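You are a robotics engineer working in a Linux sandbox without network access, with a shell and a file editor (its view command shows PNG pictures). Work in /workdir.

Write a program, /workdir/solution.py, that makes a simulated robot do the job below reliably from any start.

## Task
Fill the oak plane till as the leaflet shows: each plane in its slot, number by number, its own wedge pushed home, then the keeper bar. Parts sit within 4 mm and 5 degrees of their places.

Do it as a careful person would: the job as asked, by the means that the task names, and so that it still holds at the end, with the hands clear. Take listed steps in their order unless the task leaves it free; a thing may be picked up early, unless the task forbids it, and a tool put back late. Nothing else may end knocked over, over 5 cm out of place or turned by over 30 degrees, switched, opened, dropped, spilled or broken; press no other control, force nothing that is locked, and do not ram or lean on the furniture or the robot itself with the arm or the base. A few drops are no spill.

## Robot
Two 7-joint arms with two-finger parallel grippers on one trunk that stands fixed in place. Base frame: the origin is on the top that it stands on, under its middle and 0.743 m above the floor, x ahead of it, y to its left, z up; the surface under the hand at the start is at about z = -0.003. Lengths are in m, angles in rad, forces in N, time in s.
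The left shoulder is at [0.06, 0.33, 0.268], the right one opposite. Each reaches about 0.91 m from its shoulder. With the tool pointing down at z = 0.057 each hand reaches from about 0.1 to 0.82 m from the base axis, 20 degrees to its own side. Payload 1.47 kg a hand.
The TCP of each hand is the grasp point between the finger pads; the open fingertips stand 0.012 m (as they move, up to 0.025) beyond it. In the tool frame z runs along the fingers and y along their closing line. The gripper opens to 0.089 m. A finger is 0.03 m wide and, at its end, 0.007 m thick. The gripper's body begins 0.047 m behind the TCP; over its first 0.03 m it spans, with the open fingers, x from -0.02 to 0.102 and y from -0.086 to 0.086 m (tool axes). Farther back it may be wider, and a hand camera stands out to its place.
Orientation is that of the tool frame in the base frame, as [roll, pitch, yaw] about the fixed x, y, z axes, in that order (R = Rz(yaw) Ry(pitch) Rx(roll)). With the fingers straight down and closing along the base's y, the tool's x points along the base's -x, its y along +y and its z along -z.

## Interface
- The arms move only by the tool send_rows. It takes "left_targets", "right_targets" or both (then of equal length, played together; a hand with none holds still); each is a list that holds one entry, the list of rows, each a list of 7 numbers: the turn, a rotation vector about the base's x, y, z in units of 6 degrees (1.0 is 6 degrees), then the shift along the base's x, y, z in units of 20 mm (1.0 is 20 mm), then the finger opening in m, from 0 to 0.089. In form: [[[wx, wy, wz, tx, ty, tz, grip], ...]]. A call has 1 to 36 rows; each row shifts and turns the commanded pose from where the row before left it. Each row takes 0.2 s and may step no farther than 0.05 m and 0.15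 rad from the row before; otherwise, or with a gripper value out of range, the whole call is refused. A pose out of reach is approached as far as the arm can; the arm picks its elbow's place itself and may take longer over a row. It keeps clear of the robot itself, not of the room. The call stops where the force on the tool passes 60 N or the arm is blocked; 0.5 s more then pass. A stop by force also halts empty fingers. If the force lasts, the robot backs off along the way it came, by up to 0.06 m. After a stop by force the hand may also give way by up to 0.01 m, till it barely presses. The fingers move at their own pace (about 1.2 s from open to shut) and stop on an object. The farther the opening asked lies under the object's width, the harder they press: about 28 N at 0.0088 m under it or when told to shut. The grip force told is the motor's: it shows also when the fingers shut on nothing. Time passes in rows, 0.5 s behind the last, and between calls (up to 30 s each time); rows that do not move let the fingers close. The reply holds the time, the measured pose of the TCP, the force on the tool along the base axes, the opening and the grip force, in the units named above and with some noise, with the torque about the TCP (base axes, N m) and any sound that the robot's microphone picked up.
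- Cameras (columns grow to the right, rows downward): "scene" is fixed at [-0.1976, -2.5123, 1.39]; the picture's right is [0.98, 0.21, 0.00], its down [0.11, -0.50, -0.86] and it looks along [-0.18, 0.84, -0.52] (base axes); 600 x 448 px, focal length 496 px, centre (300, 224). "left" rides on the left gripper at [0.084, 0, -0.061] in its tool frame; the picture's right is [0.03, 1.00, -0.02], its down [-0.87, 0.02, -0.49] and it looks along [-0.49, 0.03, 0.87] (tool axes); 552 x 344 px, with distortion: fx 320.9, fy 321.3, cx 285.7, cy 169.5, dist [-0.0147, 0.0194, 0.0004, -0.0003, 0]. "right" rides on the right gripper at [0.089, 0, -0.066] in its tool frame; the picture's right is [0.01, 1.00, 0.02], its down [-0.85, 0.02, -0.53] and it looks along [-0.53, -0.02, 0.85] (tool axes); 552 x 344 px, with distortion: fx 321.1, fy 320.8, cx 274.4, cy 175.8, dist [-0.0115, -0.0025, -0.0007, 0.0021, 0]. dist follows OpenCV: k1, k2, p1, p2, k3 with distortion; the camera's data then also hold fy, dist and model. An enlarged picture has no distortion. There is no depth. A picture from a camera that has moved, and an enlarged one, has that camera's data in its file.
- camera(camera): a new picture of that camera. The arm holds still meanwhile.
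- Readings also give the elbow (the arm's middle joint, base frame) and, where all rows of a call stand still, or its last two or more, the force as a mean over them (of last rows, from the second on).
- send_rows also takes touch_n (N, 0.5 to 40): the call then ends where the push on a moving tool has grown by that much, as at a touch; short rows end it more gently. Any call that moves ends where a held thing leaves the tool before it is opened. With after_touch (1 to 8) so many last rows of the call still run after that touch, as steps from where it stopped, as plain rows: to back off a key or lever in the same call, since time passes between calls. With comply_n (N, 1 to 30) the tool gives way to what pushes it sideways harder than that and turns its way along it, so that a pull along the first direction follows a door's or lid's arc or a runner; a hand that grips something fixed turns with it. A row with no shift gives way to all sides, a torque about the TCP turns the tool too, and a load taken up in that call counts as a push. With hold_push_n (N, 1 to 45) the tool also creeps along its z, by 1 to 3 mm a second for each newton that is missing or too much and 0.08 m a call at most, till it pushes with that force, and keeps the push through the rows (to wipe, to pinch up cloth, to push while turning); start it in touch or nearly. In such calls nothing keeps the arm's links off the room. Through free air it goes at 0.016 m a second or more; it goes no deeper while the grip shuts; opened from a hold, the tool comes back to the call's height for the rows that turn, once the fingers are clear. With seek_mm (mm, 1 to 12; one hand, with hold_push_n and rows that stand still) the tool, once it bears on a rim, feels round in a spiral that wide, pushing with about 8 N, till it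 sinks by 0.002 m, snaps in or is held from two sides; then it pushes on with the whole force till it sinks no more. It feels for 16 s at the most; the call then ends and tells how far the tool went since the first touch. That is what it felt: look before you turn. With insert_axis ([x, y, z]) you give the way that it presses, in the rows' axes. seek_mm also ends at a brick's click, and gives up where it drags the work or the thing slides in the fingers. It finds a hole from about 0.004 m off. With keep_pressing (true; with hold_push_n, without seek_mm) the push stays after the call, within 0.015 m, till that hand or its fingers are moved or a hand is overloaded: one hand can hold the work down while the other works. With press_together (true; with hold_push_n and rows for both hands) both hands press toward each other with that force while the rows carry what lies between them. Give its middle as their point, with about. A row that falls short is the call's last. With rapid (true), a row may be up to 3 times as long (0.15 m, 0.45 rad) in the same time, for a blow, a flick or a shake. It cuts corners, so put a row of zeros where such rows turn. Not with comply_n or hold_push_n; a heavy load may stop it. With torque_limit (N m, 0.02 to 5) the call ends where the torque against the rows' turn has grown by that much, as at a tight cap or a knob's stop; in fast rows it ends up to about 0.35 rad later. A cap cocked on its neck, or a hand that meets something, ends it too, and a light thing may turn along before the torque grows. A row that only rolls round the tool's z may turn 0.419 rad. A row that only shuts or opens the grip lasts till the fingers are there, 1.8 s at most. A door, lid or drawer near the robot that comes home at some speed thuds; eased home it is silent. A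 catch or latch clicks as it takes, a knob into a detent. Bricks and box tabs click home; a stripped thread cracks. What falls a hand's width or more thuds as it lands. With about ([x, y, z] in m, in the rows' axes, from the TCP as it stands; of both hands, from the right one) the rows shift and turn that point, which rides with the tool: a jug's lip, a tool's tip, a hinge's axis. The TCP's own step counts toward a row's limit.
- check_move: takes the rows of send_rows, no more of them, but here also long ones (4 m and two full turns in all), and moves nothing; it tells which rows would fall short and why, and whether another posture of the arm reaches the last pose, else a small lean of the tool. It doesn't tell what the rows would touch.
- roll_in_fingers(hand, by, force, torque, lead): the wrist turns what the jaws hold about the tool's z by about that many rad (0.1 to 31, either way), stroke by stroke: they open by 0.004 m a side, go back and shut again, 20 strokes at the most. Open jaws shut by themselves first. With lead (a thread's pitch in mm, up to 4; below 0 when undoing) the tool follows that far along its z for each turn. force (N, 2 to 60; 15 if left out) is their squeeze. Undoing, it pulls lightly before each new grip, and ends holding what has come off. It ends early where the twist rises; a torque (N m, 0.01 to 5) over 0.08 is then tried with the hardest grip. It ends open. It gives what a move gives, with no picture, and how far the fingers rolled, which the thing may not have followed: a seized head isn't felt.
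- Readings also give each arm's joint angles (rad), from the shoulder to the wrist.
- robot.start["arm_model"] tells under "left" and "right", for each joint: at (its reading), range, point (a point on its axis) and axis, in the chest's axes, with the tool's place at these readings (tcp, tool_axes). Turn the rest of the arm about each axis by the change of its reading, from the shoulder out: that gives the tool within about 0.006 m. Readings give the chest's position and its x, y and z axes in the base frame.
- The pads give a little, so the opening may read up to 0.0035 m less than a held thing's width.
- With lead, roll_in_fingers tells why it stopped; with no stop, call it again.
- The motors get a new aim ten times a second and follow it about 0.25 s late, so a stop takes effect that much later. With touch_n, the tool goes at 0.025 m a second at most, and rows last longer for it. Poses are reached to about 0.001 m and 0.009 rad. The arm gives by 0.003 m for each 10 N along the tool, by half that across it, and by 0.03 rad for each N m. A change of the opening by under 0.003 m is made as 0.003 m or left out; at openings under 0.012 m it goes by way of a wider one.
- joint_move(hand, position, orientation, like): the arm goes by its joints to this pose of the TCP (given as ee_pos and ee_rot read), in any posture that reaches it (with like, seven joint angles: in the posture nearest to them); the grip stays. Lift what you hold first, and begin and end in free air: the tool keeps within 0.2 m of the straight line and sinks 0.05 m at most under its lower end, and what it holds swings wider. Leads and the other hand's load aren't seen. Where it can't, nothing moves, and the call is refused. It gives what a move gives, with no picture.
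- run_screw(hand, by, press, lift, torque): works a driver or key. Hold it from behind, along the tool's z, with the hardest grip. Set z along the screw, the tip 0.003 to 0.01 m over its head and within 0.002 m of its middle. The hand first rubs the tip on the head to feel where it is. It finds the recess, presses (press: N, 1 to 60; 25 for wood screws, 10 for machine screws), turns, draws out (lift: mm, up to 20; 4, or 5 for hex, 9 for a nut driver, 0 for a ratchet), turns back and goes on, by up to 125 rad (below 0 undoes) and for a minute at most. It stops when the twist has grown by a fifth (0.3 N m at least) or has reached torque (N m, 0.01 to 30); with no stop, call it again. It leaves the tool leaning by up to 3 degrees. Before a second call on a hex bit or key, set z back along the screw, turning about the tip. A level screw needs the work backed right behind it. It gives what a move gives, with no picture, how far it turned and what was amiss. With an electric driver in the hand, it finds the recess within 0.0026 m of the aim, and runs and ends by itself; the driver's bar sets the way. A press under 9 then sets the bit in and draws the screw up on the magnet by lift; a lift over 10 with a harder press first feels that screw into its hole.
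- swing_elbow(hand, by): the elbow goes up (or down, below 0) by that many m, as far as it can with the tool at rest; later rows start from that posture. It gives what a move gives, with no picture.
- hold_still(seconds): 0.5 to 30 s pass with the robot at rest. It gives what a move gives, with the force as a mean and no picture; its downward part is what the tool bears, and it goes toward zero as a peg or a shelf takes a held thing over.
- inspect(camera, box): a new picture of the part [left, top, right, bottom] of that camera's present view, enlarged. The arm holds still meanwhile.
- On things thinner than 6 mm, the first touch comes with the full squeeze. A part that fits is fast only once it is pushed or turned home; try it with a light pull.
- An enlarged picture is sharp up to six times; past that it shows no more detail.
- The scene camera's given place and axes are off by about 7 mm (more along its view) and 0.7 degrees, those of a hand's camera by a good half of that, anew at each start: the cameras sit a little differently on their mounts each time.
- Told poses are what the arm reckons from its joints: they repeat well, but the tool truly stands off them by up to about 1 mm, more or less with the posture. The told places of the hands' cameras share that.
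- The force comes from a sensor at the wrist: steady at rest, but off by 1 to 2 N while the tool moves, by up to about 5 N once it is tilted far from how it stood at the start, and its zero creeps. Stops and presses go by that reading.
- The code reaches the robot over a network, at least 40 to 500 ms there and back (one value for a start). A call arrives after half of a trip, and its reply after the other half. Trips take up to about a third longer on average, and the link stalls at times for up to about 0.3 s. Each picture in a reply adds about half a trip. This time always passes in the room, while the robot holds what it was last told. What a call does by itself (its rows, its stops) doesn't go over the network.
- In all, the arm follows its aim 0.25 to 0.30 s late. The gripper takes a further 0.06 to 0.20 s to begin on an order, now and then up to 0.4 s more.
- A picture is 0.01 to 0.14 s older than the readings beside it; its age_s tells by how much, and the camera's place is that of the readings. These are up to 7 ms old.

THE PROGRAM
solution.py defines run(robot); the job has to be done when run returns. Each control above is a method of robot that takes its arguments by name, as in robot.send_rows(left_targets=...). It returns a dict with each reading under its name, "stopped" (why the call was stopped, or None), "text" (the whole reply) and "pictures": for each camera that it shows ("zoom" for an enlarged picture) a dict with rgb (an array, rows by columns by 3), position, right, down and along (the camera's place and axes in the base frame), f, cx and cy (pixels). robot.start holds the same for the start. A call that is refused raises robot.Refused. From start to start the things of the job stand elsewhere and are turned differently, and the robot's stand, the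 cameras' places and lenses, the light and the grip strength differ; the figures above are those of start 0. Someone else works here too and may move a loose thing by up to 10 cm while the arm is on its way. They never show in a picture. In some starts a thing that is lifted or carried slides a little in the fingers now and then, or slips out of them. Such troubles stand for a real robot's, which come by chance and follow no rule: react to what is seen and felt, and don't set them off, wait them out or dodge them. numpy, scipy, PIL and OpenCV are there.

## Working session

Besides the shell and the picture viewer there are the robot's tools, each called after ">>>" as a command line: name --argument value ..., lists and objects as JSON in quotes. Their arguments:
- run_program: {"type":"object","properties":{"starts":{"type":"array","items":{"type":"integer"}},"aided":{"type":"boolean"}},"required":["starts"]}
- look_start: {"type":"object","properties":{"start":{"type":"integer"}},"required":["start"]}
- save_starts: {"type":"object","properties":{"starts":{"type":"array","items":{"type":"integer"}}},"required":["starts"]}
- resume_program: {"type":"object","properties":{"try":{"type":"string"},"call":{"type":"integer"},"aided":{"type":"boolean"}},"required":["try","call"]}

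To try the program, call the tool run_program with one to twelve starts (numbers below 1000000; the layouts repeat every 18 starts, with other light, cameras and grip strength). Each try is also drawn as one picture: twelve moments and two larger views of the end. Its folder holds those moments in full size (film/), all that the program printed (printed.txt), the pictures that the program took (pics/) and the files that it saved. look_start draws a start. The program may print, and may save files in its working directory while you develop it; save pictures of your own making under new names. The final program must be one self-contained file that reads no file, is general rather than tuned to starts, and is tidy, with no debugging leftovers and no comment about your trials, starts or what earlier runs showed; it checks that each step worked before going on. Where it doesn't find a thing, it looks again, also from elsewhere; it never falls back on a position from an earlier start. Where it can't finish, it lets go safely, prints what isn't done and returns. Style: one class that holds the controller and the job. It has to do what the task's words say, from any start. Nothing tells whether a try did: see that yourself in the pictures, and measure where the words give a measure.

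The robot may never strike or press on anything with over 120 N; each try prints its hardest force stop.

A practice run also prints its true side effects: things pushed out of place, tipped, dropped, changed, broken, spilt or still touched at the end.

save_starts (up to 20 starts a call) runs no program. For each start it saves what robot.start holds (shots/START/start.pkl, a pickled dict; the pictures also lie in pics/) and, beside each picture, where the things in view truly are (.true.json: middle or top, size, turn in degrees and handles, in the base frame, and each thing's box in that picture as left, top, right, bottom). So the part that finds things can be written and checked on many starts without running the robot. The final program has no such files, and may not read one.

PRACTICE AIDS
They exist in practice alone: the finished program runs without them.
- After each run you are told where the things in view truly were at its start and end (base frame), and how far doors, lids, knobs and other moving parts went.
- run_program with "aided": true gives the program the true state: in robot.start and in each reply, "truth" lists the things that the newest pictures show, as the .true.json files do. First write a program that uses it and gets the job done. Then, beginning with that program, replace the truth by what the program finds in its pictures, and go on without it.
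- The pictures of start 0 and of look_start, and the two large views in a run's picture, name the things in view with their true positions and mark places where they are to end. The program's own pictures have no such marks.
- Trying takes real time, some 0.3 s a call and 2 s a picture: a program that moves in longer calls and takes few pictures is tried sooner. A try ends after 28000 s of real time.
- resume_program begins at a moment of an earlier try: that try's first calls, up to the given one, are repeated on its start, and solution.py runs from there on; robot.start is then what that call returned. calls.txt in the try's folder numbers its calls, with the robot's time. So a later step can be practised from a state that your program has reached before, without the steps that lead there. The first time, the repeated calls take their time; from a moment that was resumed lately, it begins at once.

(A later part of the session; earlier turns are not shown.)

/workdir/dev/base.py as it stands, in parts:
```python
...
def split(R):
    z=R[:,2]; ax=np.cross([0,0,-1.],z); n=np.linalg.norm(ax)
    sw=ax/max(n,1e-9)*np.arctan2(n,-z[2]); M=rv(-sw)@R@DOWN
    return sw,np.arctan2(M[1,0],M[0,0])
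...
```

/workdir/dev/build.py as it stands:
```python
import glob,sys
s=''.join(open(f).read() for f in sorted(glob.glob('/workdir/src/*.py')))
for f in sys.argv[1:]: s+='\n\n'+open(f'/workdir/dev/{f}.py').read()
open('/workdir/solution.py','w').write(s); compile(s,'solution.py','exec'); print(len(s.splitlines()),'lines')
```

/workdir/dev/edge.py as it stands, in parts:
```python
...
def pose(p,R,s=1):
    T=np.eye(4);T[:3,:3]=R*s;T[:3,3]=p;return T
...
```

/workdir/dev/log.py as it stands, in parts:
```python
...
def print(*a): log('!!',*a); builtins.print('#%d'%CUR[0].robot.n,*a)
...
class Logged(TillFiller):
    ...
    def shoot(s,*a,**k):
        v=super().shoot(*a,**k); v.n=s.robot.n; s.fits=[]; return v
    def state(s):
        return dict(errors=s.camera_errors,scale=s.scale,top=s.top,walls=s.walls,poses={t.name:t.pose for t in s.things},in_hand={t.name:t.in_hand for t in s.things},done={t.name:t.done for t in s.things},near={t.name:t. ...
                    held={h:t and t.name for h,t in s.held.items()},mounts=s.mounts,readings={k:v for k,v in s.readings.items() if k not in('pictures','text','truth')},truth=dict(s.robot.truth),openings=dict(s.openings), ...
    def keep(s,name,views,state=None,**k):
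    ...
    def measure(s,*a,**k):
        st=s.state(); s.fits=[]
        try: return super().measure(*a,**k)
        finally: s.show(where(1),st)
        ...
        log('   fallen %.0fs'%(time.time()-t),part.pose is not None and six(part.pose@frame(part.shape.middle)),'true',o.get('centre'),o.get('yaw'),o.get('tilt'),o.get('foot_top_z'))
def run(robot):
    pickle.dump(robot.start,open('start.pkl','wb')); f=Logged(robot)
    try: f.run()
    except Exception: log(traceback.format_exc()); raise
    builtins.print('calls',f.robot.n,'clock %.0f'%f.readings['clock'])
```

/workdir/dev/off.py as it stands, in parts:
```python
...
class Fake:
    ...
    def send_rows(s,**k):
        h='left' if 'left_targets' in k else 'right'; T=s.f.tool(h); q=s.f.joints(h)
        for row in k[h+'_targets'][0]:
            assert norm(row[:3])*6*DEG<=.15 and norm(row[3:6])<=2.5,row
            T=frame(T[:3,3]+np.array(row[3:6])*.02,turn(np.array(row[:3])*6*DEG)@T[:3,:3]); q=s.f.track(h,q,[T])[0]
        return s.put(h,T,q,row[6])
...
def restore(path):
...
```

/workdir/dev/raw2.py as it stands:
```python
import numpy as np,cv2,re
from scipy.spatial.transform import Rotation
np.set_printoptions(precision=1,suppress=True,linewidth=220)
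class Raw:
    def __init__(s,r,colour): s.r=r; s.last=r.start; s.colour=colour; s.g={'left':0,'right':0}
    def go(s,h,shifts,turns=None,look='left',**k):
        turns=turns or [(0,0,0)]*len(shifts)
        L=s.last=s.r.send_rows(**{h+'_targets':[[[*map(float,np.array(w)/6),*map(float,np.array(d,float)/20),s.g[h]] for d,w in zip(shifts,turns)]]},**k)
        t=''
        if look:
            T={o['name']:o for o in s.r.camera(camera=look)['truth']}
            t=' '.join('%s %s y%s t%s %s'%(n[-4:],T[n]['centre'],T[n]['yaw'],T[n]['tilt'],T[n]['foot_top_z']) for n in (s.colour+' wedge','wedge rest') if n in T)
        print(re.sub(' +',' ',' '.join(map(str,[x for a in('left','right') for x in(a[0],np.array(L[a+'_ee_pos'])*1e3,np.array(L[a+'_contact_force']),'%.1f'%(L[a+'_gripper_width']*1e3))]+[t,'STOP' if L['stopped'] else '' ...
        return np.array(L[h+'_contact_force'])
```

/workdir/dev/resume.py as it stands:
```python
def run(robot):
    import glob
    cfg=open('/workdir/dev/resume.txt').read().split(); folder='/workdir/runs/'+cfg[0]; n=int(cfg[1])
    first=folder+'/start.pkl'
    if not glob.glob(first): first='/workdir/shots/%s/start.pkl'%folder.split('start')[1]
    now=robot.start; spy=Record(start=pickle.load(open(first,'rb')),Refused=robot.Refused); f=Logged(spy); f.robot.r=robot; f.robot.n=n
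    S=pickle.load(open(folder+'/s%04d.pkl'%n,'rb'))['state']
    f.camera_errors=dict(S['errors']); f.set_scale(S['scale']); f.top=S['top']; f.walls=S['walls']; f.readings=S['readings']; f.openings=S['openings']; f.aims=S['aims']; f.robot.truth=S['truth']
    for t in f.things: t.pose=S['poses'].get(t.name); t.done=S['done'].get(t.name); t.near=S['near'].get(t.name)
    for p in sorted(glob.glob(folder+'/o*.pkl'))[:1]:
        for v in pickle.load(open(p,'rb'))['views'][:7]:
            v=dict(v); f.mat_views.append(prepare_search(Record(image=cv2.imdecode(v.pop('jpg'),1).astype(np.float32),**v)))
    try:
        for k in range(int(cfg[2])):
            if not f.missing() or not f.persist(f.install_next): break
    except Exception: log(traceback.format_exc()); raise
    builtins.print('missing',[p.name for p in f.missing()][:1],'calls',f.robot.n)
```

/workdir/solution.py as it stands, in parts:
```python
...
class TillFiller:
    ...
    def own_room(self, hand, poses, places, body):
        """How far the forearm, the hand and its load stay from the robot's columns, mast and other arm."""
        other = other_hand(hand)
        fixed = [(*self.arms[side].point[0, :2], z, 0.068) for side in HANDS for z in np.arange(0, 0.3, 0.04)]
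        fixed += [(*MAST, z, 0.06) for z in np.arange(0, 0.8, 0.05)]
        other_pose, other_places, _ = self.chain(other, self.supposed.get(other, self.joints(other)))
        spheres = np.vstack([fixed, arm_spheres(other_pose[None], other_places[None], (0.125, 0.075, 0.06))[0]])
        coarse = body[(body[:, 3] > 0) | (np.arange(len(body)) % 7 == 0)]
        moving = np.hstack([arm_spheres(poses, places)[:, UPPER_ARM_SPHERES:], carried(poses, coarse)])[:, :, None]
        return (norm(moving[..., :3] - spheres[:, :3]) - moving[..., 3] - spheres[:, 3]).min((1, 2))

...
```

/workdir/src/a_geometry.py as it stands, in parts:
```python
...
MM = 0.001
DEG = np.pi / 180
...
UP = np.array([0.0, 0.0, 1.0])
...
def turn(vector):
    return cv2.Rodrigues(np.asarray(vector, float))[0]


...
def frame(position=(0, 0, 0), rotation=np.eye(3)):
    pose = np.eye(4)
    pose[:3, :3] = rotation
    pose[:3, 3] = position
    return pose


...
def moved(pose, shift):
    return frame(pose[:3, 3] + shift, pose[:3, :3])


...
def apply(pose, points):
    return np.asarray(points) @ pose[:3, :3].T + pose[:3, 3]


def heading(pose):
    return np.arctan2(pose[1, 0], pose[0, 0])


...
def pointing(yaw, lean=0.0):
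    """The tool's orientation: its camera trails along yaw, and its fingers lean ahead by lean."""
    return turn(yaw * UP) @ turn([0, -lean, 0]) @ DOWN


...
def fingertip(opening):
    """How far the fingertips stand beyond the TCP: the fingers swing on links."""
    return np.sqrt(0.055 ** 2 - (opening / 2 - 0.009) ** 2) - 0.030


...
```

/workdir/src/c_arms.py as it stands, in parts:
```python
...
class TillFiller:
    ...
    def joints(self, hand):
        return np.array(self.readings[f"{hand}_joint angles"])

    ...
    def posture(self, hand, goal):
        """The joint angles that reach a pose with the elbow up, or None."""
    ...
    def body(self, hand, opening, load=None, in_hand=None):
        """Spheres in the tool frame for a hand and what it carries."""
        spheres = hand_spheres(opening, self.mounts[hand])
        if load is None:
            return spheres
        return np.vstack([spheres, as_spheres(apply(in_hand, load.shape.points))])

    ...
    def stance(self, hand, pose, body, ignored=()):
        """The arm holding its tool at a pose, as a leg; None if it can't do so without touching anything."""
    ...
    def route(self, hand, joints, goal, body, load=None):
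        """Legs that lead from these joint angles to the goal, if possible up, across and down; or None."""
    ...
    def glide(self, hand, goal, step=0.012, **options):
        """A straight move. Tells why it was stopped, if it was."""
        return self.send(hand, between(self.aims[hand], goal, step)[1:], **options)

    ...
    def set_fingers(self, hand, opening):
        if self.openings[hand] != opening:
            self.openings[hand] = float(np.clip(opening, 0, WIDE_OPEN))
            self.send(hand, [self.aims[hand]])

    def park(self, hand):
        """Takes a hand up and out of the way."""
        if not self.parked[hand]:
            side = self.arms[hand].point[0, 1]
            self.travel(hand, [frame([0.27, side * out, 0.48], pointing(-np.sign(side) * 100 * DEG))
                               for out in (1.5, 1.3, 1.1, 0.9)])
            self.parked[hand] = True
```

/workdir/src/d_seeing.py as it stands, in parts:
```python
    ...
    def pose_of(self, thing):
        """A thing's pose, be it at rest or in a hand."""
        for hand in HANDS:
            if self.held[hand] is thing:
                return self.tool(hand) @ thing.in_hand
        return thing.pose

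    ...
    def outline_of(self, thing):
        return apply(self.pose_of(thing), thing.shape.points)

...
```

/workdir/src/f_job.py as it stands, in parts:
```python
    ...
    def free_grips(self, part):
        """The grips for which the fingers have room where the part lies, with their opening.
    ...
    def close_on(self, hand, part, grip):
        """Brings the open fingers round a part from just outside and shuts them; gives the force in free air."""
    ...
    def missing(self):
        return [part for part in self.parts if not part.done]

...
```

View /tmp/a.png

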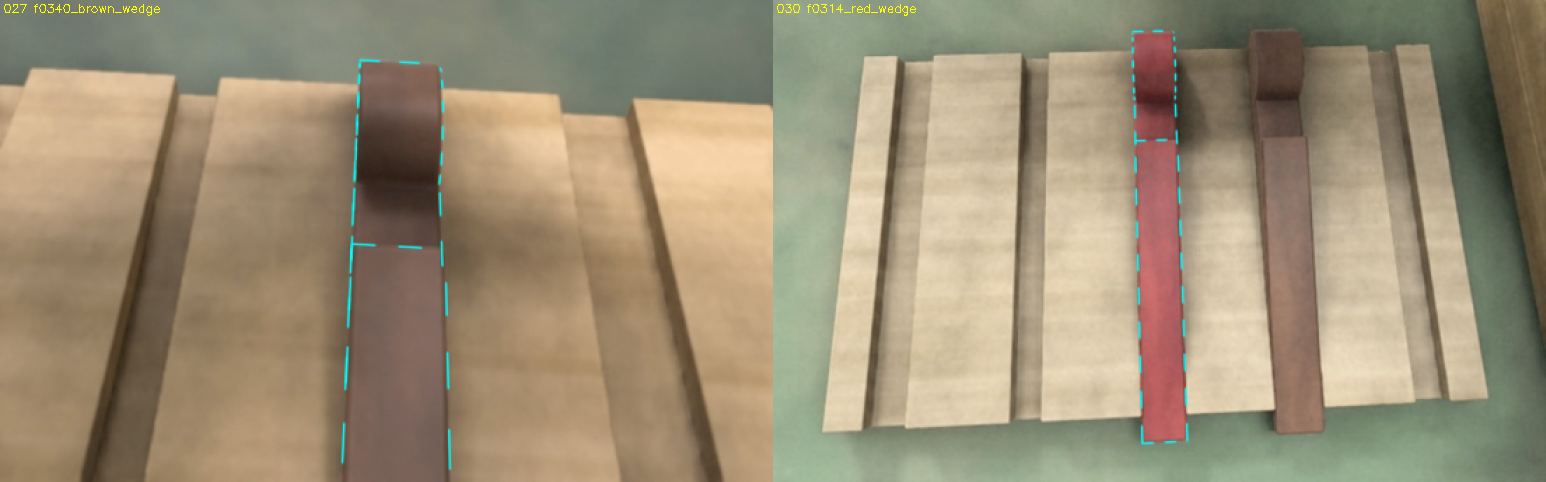

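```bash
cd /workdir/dev; python3 - <<'EOF'
s=open('resume.py').read()
s=s.replace("def run(robot):","def resumed(robot):").replace("    try:\n        for k in range","    return f,cfg\ndef run(robot):\n    f,cfg=resumed(robot)\n    try:\n        for k in range")
s=s.replace("t.near=S['near'].get(t.name)","t.near=S['near'].get(t.name); t.tight=S.get('tight',{}).get(t.name,False); t.tried=S.get('tried',{}).get(t.name,[])")
s=s.replace("for p in sorted(glob.glob(folder+'/o*.pkl'))[:1]:","for p in (sorted(glob.glob(folder+'/o00*.pkl')) or sorted(glob.glob('/workdir/runs/*_start%s/o00*.pkl'%folder.split('start')[1]))[-1:])[:1]:")
open('resume.py','w').write(s)
s=open('log.py').read()
s=s.replace("tried={t.name:list(t.tried) for t in s.things},","tried={t.name:list(t.tried) for t in s.things},tight={t.name:t.tight for t in s.things},")
open('log.py','w').write(s)
EOF
cat > x1.py <<'EOF'
def run(robot):
    f,cfg=resumed(robot); part=f.missing()[0]; hand,o='left','right'; pose=part.pose
    f.park(o); f.park(hand)
    g=[g for g in f.free_grips(part) if g.what==(4,int(cfg[2]),13,0,0)][0]; grasp=pose@g.entry
    f.set_fingers(hand,g.opening); assert f.go(hand,moved(grasp,.1*UP))
    f.measure(part,[f.shoot(hand,f.outline_of(part))],(3,3,.5,0,0,2)); f.close_on(hand,part,g); pose=f.pose_of(part)
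    op=.028; f.set_fingers(o,op); tips=apply(pose,np.array([int(cfg[3])*f.scale,0,22])*MM); R=turn(35*DEG*pose[:3,1])@pointing(heading(pose)+np.pi)
    over=frame(tips-fingertip(op)*R[:,2],R)
    assert f.go(o,moved(over,-.07*R[:,2])); f.glide(o,over,touch_n=6); f.glide(o,moved(over,-.02*UP),.002,touch_n=5)
    s=Raw(robot,part.colour); s.g[o]=op; Z=[(0,0,0)]*3; d=R[:,2]*.6-UP
    for k in range(8):
        if s.go(o,[d]*2+Z,look=None)[2]>41: break
    for k in range(10):
        s.go(hand,[(0,0,1.5)]*2+Z*2)
        if s.last['stopped']: break
EOF
sed -i 's/^        print(/        __import__("builtins").print(/' raw2.py; cd ..; python3 dev/build.py log resume raw2 x1; echo "030_start5 308 10 40" > dev/resume.txt
```

```text
2083 lines
```

>>> resume_program --try "030_start5" --call 308 --aided true

```text
start 5: the program crashed; ended at 639 s after 3 calls; force stops 0; side effects: none; picture: runs/031_start5/film.png
truly, at the start (base frame, m): black plane middle [0.275, 0.498, 0.035], turned 169.0 degrees; black wedge middle [0.33, -0.309, 0.019], turned -177.0 degrees; orange plane middle [0.278, 0.201, 0.035], turned 173.0 degrees; orange wedge middle [0.425, -0.261, 0.011], turned 92.0 degrees; cream plane middle [0.303, 0.358, 0.035], turned 178.0 degrees; cream wedge middle [0.467, -0.367, 0.011], turned 164.0 degrees; red plane middle [0.37, 0.417, 0.035], turned -177.0 degrees; red wedge middle [0.328, -0.268, 0.019], turned -177.0 degrees; brown plane middle [0.328, 0.288, 0.035], turned 178.0 degrees; brown wedge middle [0.326, -0.227, 0.019], turned -177.0 degrees; keeper bar middle [0.257, -0.546, 0.006], turned -179.0 degrees; leaflet middle [0.596, 0.011, 0.131], turned -91.0 degrees; oak plane till middle [0.309, 0.007, 0.059],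 turned -87.0 degrees; wedge rest middle [0.325, -0.268, 0.005], turned -87.0 degrees
truly, at the end (base frame, m): black plane middle [0.308, 0.123, 0.058], turned -177.0 degrees; black wedge middle [0.296, 0.123, 0.099], turned -177.0 degrees; orange plane middle [0.31, 0.075, 0.058], turned -177.0 degrees; orange wedge middle [0.298, 0.075, 0.099], turned -177.0 degrees; cream plane middle [0.312, 0.022, 0.058], turned -177.0 degrees; cream wedge middle [0.3, 0.021, 0.099], turned -177.0 degrees; red plane middle [0.314, -0.035, 0.058], turned -177.0 degrees; red wedge middle [0.328, -0.269, 0.019], turned -177.0 degrees; brown plane middle [0.318, -0.099, 0.058], turned -178.0 degrees; brown wedge middle [0.326, -0.228, 0.019], turned -177.0 degrees; keeper bar middle [0.257, -0.546, 0.006], turned -179.0 degrees
Traceback (most recent call last):
  File "solution.py", line 2073, in run
    f.set_fingers(hand,g.opening); assert f.go(hand,moved(grasp,.1*UP))
                                          ~~~~^^^^^^^^^^^^^^^^^^^^^^^^^
AssertionError
```

```bash
cd /workdir; echo "030_start5 308 0 50" > dev/resume.txt
```

```text
(no output)
```

>>> resume_program --try "030_start5" --call 308 --aided true

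```text
start 5: the program crashed; ended at 640 s after 3 calls; force stops 0; side effects: none; picture: runs/032_start5/film.png
truly, at the start (base frame, m): black plane middle [0.275, 0.498, 0.035], turned 169.0 degrees; black wedge middle [0.33, -0.309, 0.019], turned -177.0 degrees; orange plane middle [0.278, 0.201, 0.035], turned 173.0 degrees; orange wedge middle [0.425, -0.261, 0.011], turned 92.0 degrees; cream plane middle [0.303, 0.358, 0.035], turned 178.0 degrees; cream wedge middle [0.467, -0.367, 0.011], turned 164.0 degrees; red plane middle [0.37, 0.417, 0.035], turned -177.0 degrees; red wedge middle [0.328, -0.268, 0.019], turned -177.0 degrees; brown plane middle [0.328, 0.288, 0.035], turned 178.0 degrees; brown wedge middle [0.326, -0.227, 0.019], turned -177.0 degrees; keeper bar middle [0.257, -0.546, 0.006], turned -179.0 degrees; leaflet middle [0.596, 0.011, 0.131], turned -91.0 degrees; oak plane till middle [0.309, 0.007, 0.059], turned -87.0 degrees; wedge rest middle [0.325, -0.268, 0.005], turned -87.0 degrees
truly, at the end (base frame, m): black plane middle [0.308, 0.123, 0.058], turned -177.0 degrees; black wedge middle [0.296, 0.123, 0.099], turned -177.0 degrees; orange plane middle [0.31, 0.075, 0.058], turned -177.0 degrees; orange wedge middle [0.298, 0.075, 0.099], turned -177.0 degrees; cream plane middle [0.312, 0.022, 0.058], turned -177.0 degrees; cream wedge middle [0.3, 0.021, 0.099], turned -177.0 degrees; red plane middle [0.314, -0.035, 0.058], turned -177.0 degrees; red wedge middle [0.328, -0.269, 0.019], turned -177.0 degrees; brown plane middle [0.318, -0.099, 0.058], turned -178.0 degrees; brown wedge middle [0.326, -0.228, 0.019], turned -177.0 degrees; keeper bar middle [0.257, -0.546, 0.006], turned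 -179.0 degrees
Traceback (most recent call last):
  File "solution.py", line 2073, in run
    f.set_fingers(hand,g.opening); assert f.go(hand,moved(grasp,.1*UP))
                                          ~~~~^^^^^^^^^^^^^^^^^^^^^^^^^
AssertionError
```

```bash
cd /workdir/dev; cat > t27.py <<'EOF'
from off import *
f,_,d,by=restore('../runs/030_start5/s0308.pkl'); f.robot=Fake(f); f.robot.rep=dict(f.readings); f.aims=d['state']['aims']
part=by['red wedge']; hand,o='left','right'; f.park(o); f.park(hand)
for g in f.free_grips(part):
    if g.what[0]==4 and g.what[3]==0 and g.what[1]<=20:
        grasp=part.pose@g.entry; body=f.body(hand,g.opening)
        print(g.what,[(lambda s:s and (round(s.apart*1e3),round(s.joints[6],2)))(f.stance(hand,moved(grasp,h*UP),body,[part])) for h in (0,.05,.1,.2,.26)],f.posture(hand,moved(grasp,.1*UP)),f.route(hand,f.joints(hand),moved(grasp,.1*UP),body) is not None)
print(f.joints(o))
EOF
python3 t27.py; cat selfcol.py | head -40
```

```text
(4, -40, 13, 0, 0) [None, None, None, None, None] [ 0.99  1.11  0.    0.65  0.59  1.75 -2.12] False
(4, -30, 13, 0, 0) [(78, np.float64(-2.21)), (58, np.float64(-2.17)), None, None, None] [ 1.04  0.93  0.    0.92  0.45  1.55 -2.13] False
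(4, -20, 13, 0, 0) [(67, np.float64(-2.14)), (42, np.float64(-2.11)), (29, np.float64(-2.08)), None, None] [ 1.1   0.81  0.    1.1   0.32  1.39 -2.08] False
(4, -10, 13, 0, 0) [(60, np.float64(-2.03)), (32, np.float64(-2.01)), (14, np.float64(-2.0)), (22, np.float64(-1.96)), None] [ 1.16  0.72  0.    1.24  0.17  1.24 -2.  ] True
(4, 0, 13, 0, 0) [(49, np.float64(-1.87)), (26, np.float64(-1.87)), None, None, None] [ 1.22  0.66  0.    1.35 -0.    1.12 -1.87] False
(4, 10, 13, 0, 0) [(6, np.float64(-1.68)), (16, np.float64(-1.7)), None, None, (12, np.float64(-1.8))] [ 1.28  0.62  0.    1.44 -0.2   1.05 -1.72] False
(4, 20, 13, 0, 0) [None, None, None, None, None] [ 1.33  0.6   0.    1.49 -0.41  1.02 -1.55] False
[-0.67 -0.56  0.    1.8   0.    1.89  0.73]
def run(robot):
    f=TillFiller(robot); rng=np.random.default_rng(1); out=[]
    f.walls=[np.array([0,-1,0,-.66])]
    for h in HANDS: f.park(h)
    for h,others in (('left',[None,(.33,-.05,.33,0,0),(.35,-.15,.33,90,25)]),('right',[None,(.33,.15,.33,180,0),(.35,.3,.33,-90,25)])):
        for o in others:
            f.park(h)
            if o is None: f.park(other_hand(h))
            else: f.travel(other_hand(h),[frame(o[:3],pointing(o[3]*DEG,o[4]*DEG))])
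            for yaw in (180,90,-90):
                try: f.travel(h,[frame([.36,.42*(1 if h=='left' else -1),.33],pointing(yaw*DEG))])
                except RuntimeError: continue
                for k in range(16):
                    goal=frame([rng.uniform(-.05,.2 if o is None else .45),rng.uniform(-.45,.45),rng.uniform(.05,.35)],pointing((yaw+rng.uniform(-50,50))*DEG,rng.uniform(-50,50)*DEG))
                    S=f.tool(h); poses=between(S,goal,norm((goal-S)[:3,3])/34.5,1)[1:]
                    rep=robot.check_move(**{h+'_targets':[f.rows(h,poses)]})
                    out.append(dict(h=h,poses=poses,text=rep['text'],readings={k:v for k,v in f.readings.items() if k not in('pictures','truth')}))
        f.park(h)
    import pickle; pickle.dump(out,open('col.pkl','wb'))
```

```bash
cd /workdir; sed -i 's/(0.125, 0.075, 0.06)/(0.095, 0.075, 0.06)/' solution.py; echo "030_start5 308 0 50" > dev/resume.txt
```

```text
(no output)
```

>>> resume_program --try "030_start5" --call 308 --aided true

```text
start 5: the program ran to its end; ended at 706 s after 39 calls; force stops 0; side effects: tl rest is still touched; tl wedge3 is still touched; picture: runs/033_start5/film.png
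truly, at the start (base frame, m): black plane middle [0.275, 0.498, 0.035], turned 169.0 degrees; black wedge middle [0.33, -0.309, 0.019], turned -177.0 degrees; orange plane middle [0.278, 0.201, 0.035], turned 173.0 degrees; orange wedge middle [0.425, -0.261, 0.011], turned 92.0 degrees; cream plane middle [0.303, 0.358, 0.035], turned 178.0 degrees; cream wedge middle [0.467, -0.367, 0.011], turned 164.0 degrees; red plane middle [0.37, 0.417, 0.035], turned -177.0 degrees; red wedge middle [0.328, -0.268, 0.019], turned -177.0 degrees; brown plane middle [0.328, 0.288, 0.035], turned 178.0 degrees; brown wedge middle [0.326, -0.227, 0.019], turned -177.0 degrees; keeper bar middle [0.257, -0.546, 0.006], turned -179.0 degrees; leaflet middle [0.596, 0.011, 0.131], turned -91.0 degrees; oak plane till middle [0.309, 0.007, 0.059], turned -87.0 degrees; wedge rest middle [0.325, -0.268, 0.005], turned -87.0 degrees
truly, at the end (base frame, m): black plane middle [0.308, 0.123, 0.058], turned -177.0 degrees; orange plane middle [0.31, 0.075, 0.058], turned -177.0 degrees; cream plane middle [0.312, 0.022, 0.058], turned -177.0 degrees; red plane middle [0.314, -0.035, 0.058], turned -177.0 degrees; red wedge middle [0.33, -0.268, 0.026], turned -178.0 degrees; brown plane middle [0.318, -0.099, 0.058], turned -178.0 degrees; brown wedge middle [0.329, -0.227, 0.024], turned -178.0 degrees; keeper bar middle [0.257, -0.546, 0.006], turned -179.0 degrees; wedge rest middle [0.327, -0.268, 0.011], turned -88.0 degrees; oak plane till middle [0.309, 0.007, 0.059], turned -87.0 degrees; leaflet middle [0.596, 0.011, 0.131], turned -91.0 degrees
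l [ 278.9 -272.1 41.7] [0. 0.3 0. ] 13.5 r [ 342.4 -271.1 41.1] [-2.9 -0.9 10.4] 28.1 
l [ 278.9 -272.1 41.7] [0. 0.3 0. ] 13.5 r [ 342.4 -271. 41. ] [-4.2 -1.5 19.2] 28.1 
l [ 278.9 -272.1 41.7] [0.1 0.2 0. ] 13.5 r [ 342.4 -270.8 40.9] [-5.3 -2.2 28. ] 28.9 
l [ 278.9 -272.1 41.7] [0.1 0.4 0. ] 13.5 r [ 343. -269.5 41. ] [-5.7 -1. 36.5] 25.2 
l [ 278.9 -272.1 41.7] [ 0.1 0.2 -0.1] 13.5 r [ 343.1 -269.4 40.8] [-7. -2.2 45.1] 24.4 
l [ 278.9 -272.1 41.8] [ 1.4 -3.3 -5.3] 13.5 r [ 343.1 -269.4 40.8] [-7.1 -1.8 45.2] 24.4 edge [0.328, -0.27, 0.019] y-178.0 t0 [0.007, 0.032] rest [0.325, -0.27, 0.005] y-88.0 t0 [-0.001, 0.012] 
l [ 279. -272.1 41.9] [ 2.5 -6.6 -9.9] 13.5 r [ 343.1 -269.4 40.8] [-6.8 -2.1 45.3] 24.7 edge [0.328, -0.27, 0.019] y-178.0 t0 [0.007, 0.032] rest [0.325, -0.27, 0.005] y-88.0 t0 [-0.001, 0.012] 
l [ 279. -271.8 42. ] [ 3.6 -8.9 -14.7] 13.5 r [ 343.1 -269.2 40.7] [-6.9 -1.4 45.2] 24.7 edge [0.328, -0.27, 0.019] y-178.0 t0 [0.007, 0.032] rest [0.325, -0.27, 0.005] y-88.0 t0 [-0.001, 0.012] 
l [ 279.4 -270.9 42.4] [ 4.5 -9.6 -18.5] 13.5 r [ 343.3 -268.8 40.8] [-6.8 -0.1 45.1] 24.7 edge [0.328, -0.269, 0.019] y-178.0 t0 [0.007, 0.032] rest [0.326, -0.269, 0.005] y-88.0 t0 [-0.001, 0.012] 
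l [ 279.2 -269.9 42.6] [ 5.5 -10.3 -21. ] 13.5 r [ 343.4 -268.3 40.9] [-7. 2. 45.2] 25.2 edge [0.328, -0.268, 0.02] y-178.0 t0 [0.007, 0.032] rest [0.326, -0.268, 0.005] y-88.0 t0 [-0.001, 0.012] 
l [ 279.7 -269.6 45. ] [ 5.4 -9.1 -22.9] 13.5 r [ 343.8 -267.9 41.5] [-7.3 2.1 47.2] 25.2 edge [0.328, -0.268, 0.021] y-178.0 t1 [0.007, 0.035] rest [0.326, -0.268, 0.006] y-88.0 t1 [-0.001, 0.014] 
l [ 280.1 -269.6 48.8] [ 6. -8.9 -22.6] 13.5 r [ 344.1 -268. 42.7] [-7.5 1.8 50.2] 25.2 edge [0.329, -0.268, 0.022] y-178.0 t3 [0.007, 0.038] rest [0.326, -0.268, 0.008] y-88.0 t3 [-0.001, 0.017] 
l [ 280.6 -269.5 51.1] [ 6.7 -9.5 -24. ] 13.5 r [ 344.6 -268.3 43.6] [-7.8 1.4 52.1] 25.5 edge [0.329, -0.268, 0.023] y-178.0 t4 [0.007, 0.04] rest [0.326, -0.268, 0.009] y-88.0 t4 [-0.001, 0.019] 
l [ 281.2 -269.5 53.5] [ 7.4 -11. -25.1] 13.5 r [ 344.8 -268.3 44.2] [-7.6 1.1 54.4] 25.5 edge [0.33, -0.268, 0.025] y-178.0 t5 [0.006, 0.043] rest [0.326, -0.268, 0.01] y-88.0 t5 [-0.001, 0.022] 
l [ 281.7 -269.5 55.7] [ 8.2 -11.7 -25.7] 13.5 r [ 344.9 -268.3 45. ] [-7.8 1.2 56.1] 25.5 edge [0.33, -0.268, 0.026] y-178.0 t6 [0.006, 0.045] rest [0.327, -0.268, 0.011] y-88.0 t6 [-0.001, 0.024]
```

```bash
cd /workdir; tail -24 runs/033_start5/calls.txt | cut -c1-100 | head -10; cat dev/raw2.py - > solution.py <<'EOF'
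def run(robot):
    s=Raw(robot,'red'); s.g['right']=.028; Z=[(0,0,0)]*3
    for k in range(10):
        s.go('left',[(-1.0,0,0)]*2+Z)
        if s.last['stopped']: break
EOF
```

```text
324 670.6 s send_rows
325 672.5 s send_rows
326 675.3 s send_rows
327 677.1 s send_rows
328 679.5 s send_rows
329 679.8 s camera
330 682.4 s send_rows
331 682.6 s camera
332 685.2 s send_rows
333 685.6 s camera
```

>>> resume_program --try "033_start5" --call 329 --aided true

```text
start 5: the program ran to its end; ended at 703 s after 20 calls; force stops 0; side effects: tl rest is still touched; tl wedge3 is still touched; picture: runs/034_start5/film.png
truly, at the start (base frame, m): black plane middle [0.275, 0.498, 0.035], turned 169.0 degrees; black wedge middle [0.33, -0.309, 0.019], turned -177.0 degrees; orange plane middle [0.278, 0.201, 0.035], turned 173.0 degrees; orange wedge middle [0.425, -0.261, 0.011], turned 92.0 degrees; cream plane middle [0.303, 0.358, 0.035], turned 178.0 degrees; cream wedge middle [0.467, -0.367, 0.011], turned 164.0 degrees; red plane middle [0.37, 0.417, 0.035], turned -177.0 degrees; red wedge middle [0.328, -0.268, 0.019], turned -177.0 degrees; brown plane middle [0.328, 0.288, 0.035], turned 178.0 degrees; brown wedge middle [0.326, -0.227, 0.019], turned -177.0 degrees; keeper bar middle [0.257, -0.546, 0.006], turned -179.0 degrees; leaflet middle [0.596, 0.011, 0.131], turned -91.0 degrees; oak plane till middle [0.309, 0.007, 0.059], turned -87.0 degrees; wedge rest middle [0.325, -0.268, 0.005], turned -87.0 degrees
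truly, at the end (base frame, m): black plane middle [0.308, 0.123, 0.058], turned -177.0 degrees; orange plane middle [0.31, 0.075, 0.058], turned -177.0 degrees; cream plane middle [0.312, 0.022, 0.058], turned -177.0 degrees; red plane middle [0.314, -0.035, 0.058], turned -177.0 degrees; red wedge middle [0.326, -0.269, 0.02], turned -178.0 degrees; brown plane middle [0.318, -0.099, 0.058], turned -178.0 degrees; brown wedge middle [0.325, -0.228, 0.019], turned -178.0 degrees; keeper bar middle [0.257, -0.546, 0.006], turned -179.0 degrees; wedge rest middle [0.324, -0.269, 0.005], turned -88.0 degrees; oak plane till middle [0.309, 0.007, 0.059], turned -87.0 degrees; leaflet middle [0.596, 0.011, 0.131], turned -91.0 degrees
l [ 279.1 -272.2 42. ] [ 4.1 -5.5 -6.4] 13.5 r [ 343. -269.3 40.8] [-7.1 -1.9 45.3] 24.4 edge [0.328, -0.27, 0.019] y-178.0 t0 [0.007, 0.032] rest [0.325, -0.27, 0.005] y-88.0 t0 [-0.001, 0.012] 
l [ 279.1 -272.2 42. ] [ 5.9 -4.6 -6. ] 13.5 r [ 342.9 -269.3 40.7] [-7. -1.8 45.2] 24.7 edge [0.328, -0.27, 0.019] y-178.0 t0 [0.007, 0.032] rest [0.325, -0.27, 0.005] y-88.0 t0 [-0.001, 0.012] 
l [ 279. -272.1 42.1] [ 8.4 -6.6 -7.1] 13.5 r [ 342.9 -269.3 40.7] [-7. -2. 45.2] 24.7 edge [0.328, -0.27, 0.019] y-178.0 t0 [0.007, 0.032] rest [0.325, -0.27, 0.005] y-88.0 t0 [-0.001, 0.012] 
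l [ 278.8 -272.1 42.1] [10.7 -8.3 -8.2] 13.5 r [ 342.9 -269.3 40.7] [-7. -2.1 45.4] 24.7 edge [0.328, -0.27, 0.019] y-178.0 t0 [0.007, 0.032] rest [0.325, -0.27, 0.005] y-88.0 t0 [-0.001, 0.012] 
l [ 278.7 -272.1 42.2] [11.9 -9.2 -8.8] 13.5 r [ 342.9 -269.3 40.7] [-7. -2. 45.4] 24.7 edge [0.327, -0.27, 0.019] y-178.0 t0 [0.007, 0.032] rest [0.325, -0.27, 0.005] y-88.0 t0 [-0.001, 0.012] 
l [ 278.6 -272.1 42.2] [13.8 -8.5 -9. ] 13.5 r [ 342.9 -269.3 40.7] [-7.1 -2.1 45.3] 24.7 edge [0.327, -0.27, 0.02] y-178.0 t0 [0.007, 0.032] rest [0.325, -0.27, 0.005] y-88.0 t0 [-0.001, 0.012] 
l [ 277.9 -271.9 42.3] [15.8 -9.3 -9.5] 13.5 r [ 342.8 -269.1 40.7] [-7.2 -1.7 45.4] 24.7 edge [0.327, -0.27, 0.02] y-178.0 t0 [0.007, 0.032] rest [0.325, -0.27, 0.005] y-88.0 t0 [-0.001, 0.012] 
l [ 277.4 -271.5 42.4] [ 18.3 -9.5 -10.4] 13.5 r [ 342.6 -268.9 40.7] [-8.5 0. 45.8] 24.7 edge [0.327, -0.27, 0.02] y-178.0 t0 [0.007, 0.033] rest [0.325, -0.27, 0.005] y-88.0 t0 [-0.001, 0.012] 
l [ 276.8 -271.2 42.3] [ 19.2 -9.7 -10.7] 13.5 r [ 342.5 -268.9 41. ] [-8.7 0.3 45.9] 24.7 edge [0.326, -0.27, 0.02] y-178.0 t0 [0.007, 0.033] rest [0.325, -0.27, 0.005] y-88.0 t0 [-0.001, 0.012] 
l [ 276.4 -271. 42.5] [21.2 -9.7 -9.8] 13.5 r [ 342.1 -268.7 41. ] [-9.2 1. 46.4] 24.7 edge [0.326, -0.269, 0.02] y-178.0 t1 [0.007, 0.033] rest [0.324, -0.269, 0.005] y-88.0 t0 [-0.001, 0.012]
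```

```bash
cd /workdir; cat dev/raw2.py - > solution.py <<'EOF'
def run(robot):
    s=Raw(robot,'red'); s.g['right']=.028; Z=[(0,0,0)]*3
    F=s.go('left',Z)
    for k in range(12):
        d=np.clip((F-[0,0,-19])*[.4,.25,.5],-4,4)
        s.go('left',[d/2]*2+Z,look=None) if 0 else robot.send_rows(left_targets=[[[0,0,0,*map(float,d/40),0]]*2])
        robot.hold_still(seconds=20)
        F=s.go('left',Z)
        if s.last['stopped']: break
EOF
```

```text
(no output)
```

>>> resume_program --try "033_start5" --call 329 --aided true

```text
start 5: the program ran to its end; ended at 968 s after 50 calls; force stops 0; side effects: tl rest is still touched; tl wedge3 is still touched; picture: runs/035_start5/film.png
truly, at the start (base frame, m): black plane middle [0.275, 0.498, 0.035], turned 169.0 degrees; black wedge middle [0.33, -0.309, 0.019], turned -177.0 degrees; orange plane middle [0.278, 0.201, 0.035], turned 173.0 degrees; orange wedge middle [0.425, -0.261, 0.011], turned 92.0 degrees; cream plane middle [0.303, 0.358, 0.035], turned 178.0 degrees; cream wedge middle [0.467, -0.367, 0.011], turned 164.0 degrees; red plane middle [0.37, 0.417, 0.035], turned -177.0 degrees; red wedge middle [0.328, -0.268, 0.019], turned -177.0 degrees; brown plane middle [0.328, 0.288, 0.035], turned 178.0 degrees; brown wedge middle [0.326, -0.227, 0.019], turned -177.0 degrees; keeper bar middle [0.257, -0.546, 0.006], turned -179.0 degrees; leaflet middle [0.596, 0.011, 0.131], turned -91.0 degrees; oak plane till middle [0.309, 0.007, 0.059], turned -87.0 degrees; wedge rest middle [0.325, -0.268, 0.005], turned -87.0 degrees
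truly, at the end (base frame, m): black plane middle [0.308, 0.123, 0.058], turned -177.0 degrees; orange plane middle [0.31, 0.075, 0.058], turned -177.0 degrees; cream plane middle [0.312, 0.022, 0.058], turned -177.0 degrees; red plane middle [0.314, -0.035, 0.058], turned -177.0 degrees; red wedge middle [0.331, -0.27, 0.043], turned -178.0 degrees; brown plane middle [0.318, -0.099, 0.058], turned -178.0 degrees; brown wedge middle [0.326, -0.229, 0.019], turned -178.0 degrees; keeper bar middle [0.257, -0.546, 0.006], turned -179.0 degrees; wedge rest middle [0.326, -0.27, 0.005], turned -88.0 degrees; oak plane till middle [0.309, 0.007, 0.059], turned -87.0 degrees; leaflet middle [0.596, 0.011, 0.131], turned -91.0 degrees
r [ 343. -269.5 40.9] [-7. -2. 45.4] 24.4 edge [0.328, -0.27, 0.019] y-178.0 t0 [0.007, 0.032] rest [0.325, -0.27, 0.005] y-88.0 t0 [-0.001, 0.012] 
l [ 279.2 -272.4 42.6] [ 1.4 -3.6 -9. ] 13.5 r [ 343.1 -269.4 40.8] [-7. -1.9 45.2] 24.7 edge [0.328, -0.27, 0.02] y-178.0 t0 [0.007, 0.032] rest [0.325, -0.27, 0.005] y-88.0 t0 [-0.001, 0.012] 
l [ 279.3 -272.1 43.9] [ 2.5 -5.9 -13.6] 13.5 r [ 343.1 -269.4 40.8] [-6.8 -1.5 45.2] 25.2 edge [0.328, -0.27, 0.021] y-178.0 t1 [0.008, 0.034] rest [0.325, -0.27, 0.005] y-88.0 t0 [-0.001, 0.012] 
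l [ 279.4 -272.4 45.4] [ -1.6 2. -18.1] 13.5 r [ 343.1 -269.3 40.8] [-7. -1.4 45.2] 25.2 edge [0.328, -0.27, 0.021] y-178.0 t1 [0.008, 0.035] rest [0.325, -0.27, 0.005] y-88.0 t0 [-0.001, 0.012] 
l [ 279.4 -272.4 47.2] [ 1.2 0.6 -17.4] 13.5 r [ 343.2 -269.3 40.8] [-6.8 -1.5 45.1] 25.2 edge [0.328, -0.27, 0.023] y-178.0 t2 [0.008, 0.037] rest [0.325, -0.27, 0.005] y-88.0 t0 [-0.001, 0.012] 
l [ 282.1 -272.4 57.4] [-2.9 8.2 -2.7] 13.5 r [ 343.2 -269.3 40.8] [-6.6 -1.4 44.7] 25.2 edge [0.33, -0.27, 0.027] y-178.0 t7 [0.007, 0.048] rest [0.325, -0.27, 0.005] y-88.0 t0 [-0.001, 0.012] 
l [ 282.7 -272.2 62.8] [ 1.4 4.8 -2.4] 13.5 r [ 343.2 -269.3 40.8] [-6.7 -1.4 44.8] 25.2 edge [0.33, -0.27, 0.03] y-178.0 t10 [0.007, 0.053] rest [0.325, -0.27, 0.005] y-88.0 t0 [-0.001, 0.012] 
l [ 283.2 -272. 67.2] [ 2.2 2.7 -2.6] 13.5 r [ 343.3 -269.3 40.8] [-6.5 -1.6 44.6] 25.2 edge [0.33, -0.27, 0.033] y-178.0 t12 [0.007, 0.058] rest [0.325, -0.27, 0.005] y-88.0 t0 [-0.001, 0.012] 
l [ 283.5 -271.8 71. ] [ 3.1 0. -2. ] 13.5 r [ 343.3 -269.4 40.8] [-6.7 -0.4 44.9] 25.2 edge [0.33, -0.27, 0.035] y-178.0 t14 [0.008, 0.062] rest [0.325, -0.27, 0.005] y-88.0 t0 [-0.001, 0.012] 
l [ 283.9 -271.6 74.7] [ 3.6 -0.7 -3.4] 13.5 r [ 343.3 -269.5 40.8] [-6.8 -0.2 45.2] 25.2 edge [0.33, -0.27, 0.037] y-178.0 t15 [0.008, 0.065] rest [0.325, -0.27, 0.005] y-88.0 t0 [-0.001, 0.012] 
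l [ 284.2 -271.6 77.2] [ 2.1 -2.5 -1.6] 13.5 r [ 343.3 -269.6 40.8] [-6.7 -0.8 45. ] 25.2 edge [0.33, -0.27, 0.038] y-178.0 t16 [0.009, 0.068] rest [0.325, -0.27, 0.005] y-88.0 t0 [-0.001, 0.012] 
l [ 284.8 -271.7 79.7] [ 2.1 -0.8 -3.8] 13.5 r [ 343.4 -269.6 40.8] [-6.8 -0.7 45. ] 25.2 edge [0.33, -0.27, 0.04] y-178.0 t17 [0.009, 0.071] rest [0.326, -0.27, 0.005] y-88.0 t0 [-0.001, 0.012] 
l [ 285.7 -271.9 84.3] [ 2.3 1. -2.9] 13.5 r [ 343.4 -269.6 40.8] [-6.8 -0.9 45.1] 25.2 edge [0.331, -0.27, 0.043] y-178.0 t19 [0.01, 0.076] rest [0.326, -0.27, 0.005] y-88.0 t0 [-0.001, 0.012]
```

```bash
cd /workdir; cat dev/raw2.py - > solution.py <<'EOF'
def run(robot):
    import time
    s=Raw(robot,'brown'); Z=[(0,0,0)]*3; t=time.time()
    for k in range(10):
        for j in range(4): robot.hold_still(seconds=30)
        F=s.go('right',Z,look='right')
        if F[2]>-.7: break
    print(time.time()-t)
EOF
```

```text
(no output)
```

>>> resume_program --try "027_start13" --call 311 --aided true

```text
start 13: the program ran to its end; ended at 1932 s after 60 calls; force stops 0; side effects: tl wedge4 is still touched; picture: runs/036_start13/film.png
truly, at the start (base frame, m): black plane middle [0.366, 0.308, 0.03], turned 173.0 degrees; black wedge middle [0.305, -0.343, 0.014], turned -173.0 degrees; orange plane middle [0.283, 0.202, 0.03], turned 170.0 degrees; orange wedge middle [0.291, -0.221, 0.014], turned -173.0 degrees; cream plane middle [0.329, 0.5, 0.03], turned -132.0 degrees; cream wedge middle [0.42, -0.358, 0.005], turned 81.0 degrees; red plane middle [0.361, 0.379, 0.03], turned -173.0 degrees; red wedge middle [0.295, -0.262, 0.014], turned -173.0 degrees; brown plane middle [0.384, 0.255, 0.03], turned 173.0 degrees; brown wedge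 middle [0.3, -0.302, 0.014], turned -173.0 degrees; keeper bar middle [0.402, -0.525, 0.001], turned -164.0 degrees; leaflet middle [0.612, -0.004, 0.126], turned -97.0 degrees; oak plane till middle [0.335, -0.014, 0.053], turned -95.0 degrees
truly, at the end (base frame, m): black plane middle [0.349, 0.102, 0.052], turned 175.0 degrees; black wedge middle [0.336, 0.103, 0.093], turned 175.0 degrees; orange plane middle [0.345, 0.055, 0.052], turned 175.0 degrees; orange wedge middle [0.333, 0.057, 0.093], turned 175.0 degrees; cream plane middle [0.34, 0.002, 0.052], turned 175.0 degrees; cream wedge middle [0.327, 0.003, 0.094], turned 175.0 degrees; red plane middle [0.336, -0.055, 0.052], turned 175.0 degrees; red wedge middle [0.323, -0.054, 0.093], turned 175.0 degrees; brown plane middle [0.33, -0.119, 0.052], turned 176.0 degrees; brown wedge middle [0.3, -0.302, 0.023], turned -173.0 degrees; keeper bar middle [0.402, -0.525, 0.001], turned -164.0 degrees; wedge rest middle [0.297, -0.303, 0.004], turned -83.0 degrees; oak plane till middle [0.335, -0.014, 0.053], turned -95.0 degrees
l [270.4 429.2 480.3] [0.3 0.1 0.5] 88.3 r [ 254.8 -307.7 48.3] [ 0.4 -0.6 -1.9] 15.1 edge [0.3, -0.302, 0.024] y-173.0 t1 [0.011, 0.037] rest [0.297, -0.303, 0.009] y-83.0 t1 [0.0, 0.018] 
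l [270.4 429.2 480.3] [0.3 0.2 0.8] 88.3 r [ 254.8 -307.7 48.3] [ 0.7 -0.4 -2. ] 15.1 edge [0.3, -0.302, 0.023] y-173.0 t1 [0.01, 0.037] rest [0.297, -0.302, 0.008] y-83.0 t2 [-0.002, 0.018] 
l [270.4 429.2 480.3] [0.2 0.4 0.7] 88.3 r [ 254.8 -307.7 48.3] [ 0.5 -0.4 -2.3] 15.1 edge [0.3, -0.302, 0.023] y-173.0 t1 [0.009, 0.037] rest [0.297, -0.303, 0.007] y-83.0 t3 [-0.004, 0.018] 
l [270.4 429.2 480.3] [0.5 0.4 0.7] 88.3 r [ 254.8 -307.7 48.3] [ 0.7 -0.6 -2.3] 15.1 edge [0.3, -0.302, 0.023] y-173.0 t2 [0.008, 0.037] rest [0.297, -0.303, 0.006] y-83.0 t4 [-0.006, 0.018] 
l [270.4 429.2 480.3] [0.5 0.3 1.1] 88.3 r [ 254.9 -307.7 48.5] [ 0.6 -0.5 -1.6] 15.1 edge [0.3, -0.302, 0.023] y-173.0 t2 [0.008, 0.037] rest [0.297, -0.303, 0.005] y-83.0 t4 [-0.007, 0.017] 
l [270.4 429.2 480.3] [0.6 0.5 1. ] 88.3 r [ 254.9 -307.7 48.5] [ 0. -1. -1.5] 15.1 edge [0.3, -0.302, 0.023] y-173.0 t2 [0.008, 0.037] rest [0.297, -0.303, 0.005] y-83.0 t4 [-0.007, 0.017] 
l [270.4 429.2 480.3] [0.4 0.2 0.9] 88.3 r [ 254.9 -307.7 48.5] [ 0.3 -0.3 -1.9] 15.1 edge [0.3, -0.302, 0.023] y-173.0 t2 [0.008, 0.037] rest [0.297, -0.303, 0.005] y-83.0 t4 [-0.007, 0.016] 
l [270.4 429.2 480.3] [0.3 0.5 1.1] 88.3 r [ 254.9 -307.7 48.5] [ 0.4 -0.1 -1.9] 15.1 edge [0.3, -0.302, 0.023] y-173.0 t2 [0.008, 0.037] rest [0.297, -0.303, 0.004] y-83.0 t4 [-0.007, 0.016] 
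l [270.4 429.2 480.3] [0.2 0.4 1.5] 88.3 r [ 254.9 -307.7 48.5] [ 0.6 0. -1.9] 15.1 edge [0.3, -0.302, 0.023] y-173.0 t2 [0.008, 0.037] rest [0.297, -0.303, 0.004] y-83.0 t3 [-0.007, 0.015] 
l [270.4 429.2 480.3] [0.2 0.4 1.3] 88.3 r [ 254.9 -307.7 48.5] [ 0.2 0. -2. ] 15.1 edge [0.3, -0.302, 0.023] y-173.0 t2 [0.008, 0.037] rest [0.297, -0.303, 0.004] y-83.0 t3 [-0.007, 0.014] 
1193.005398273468
```

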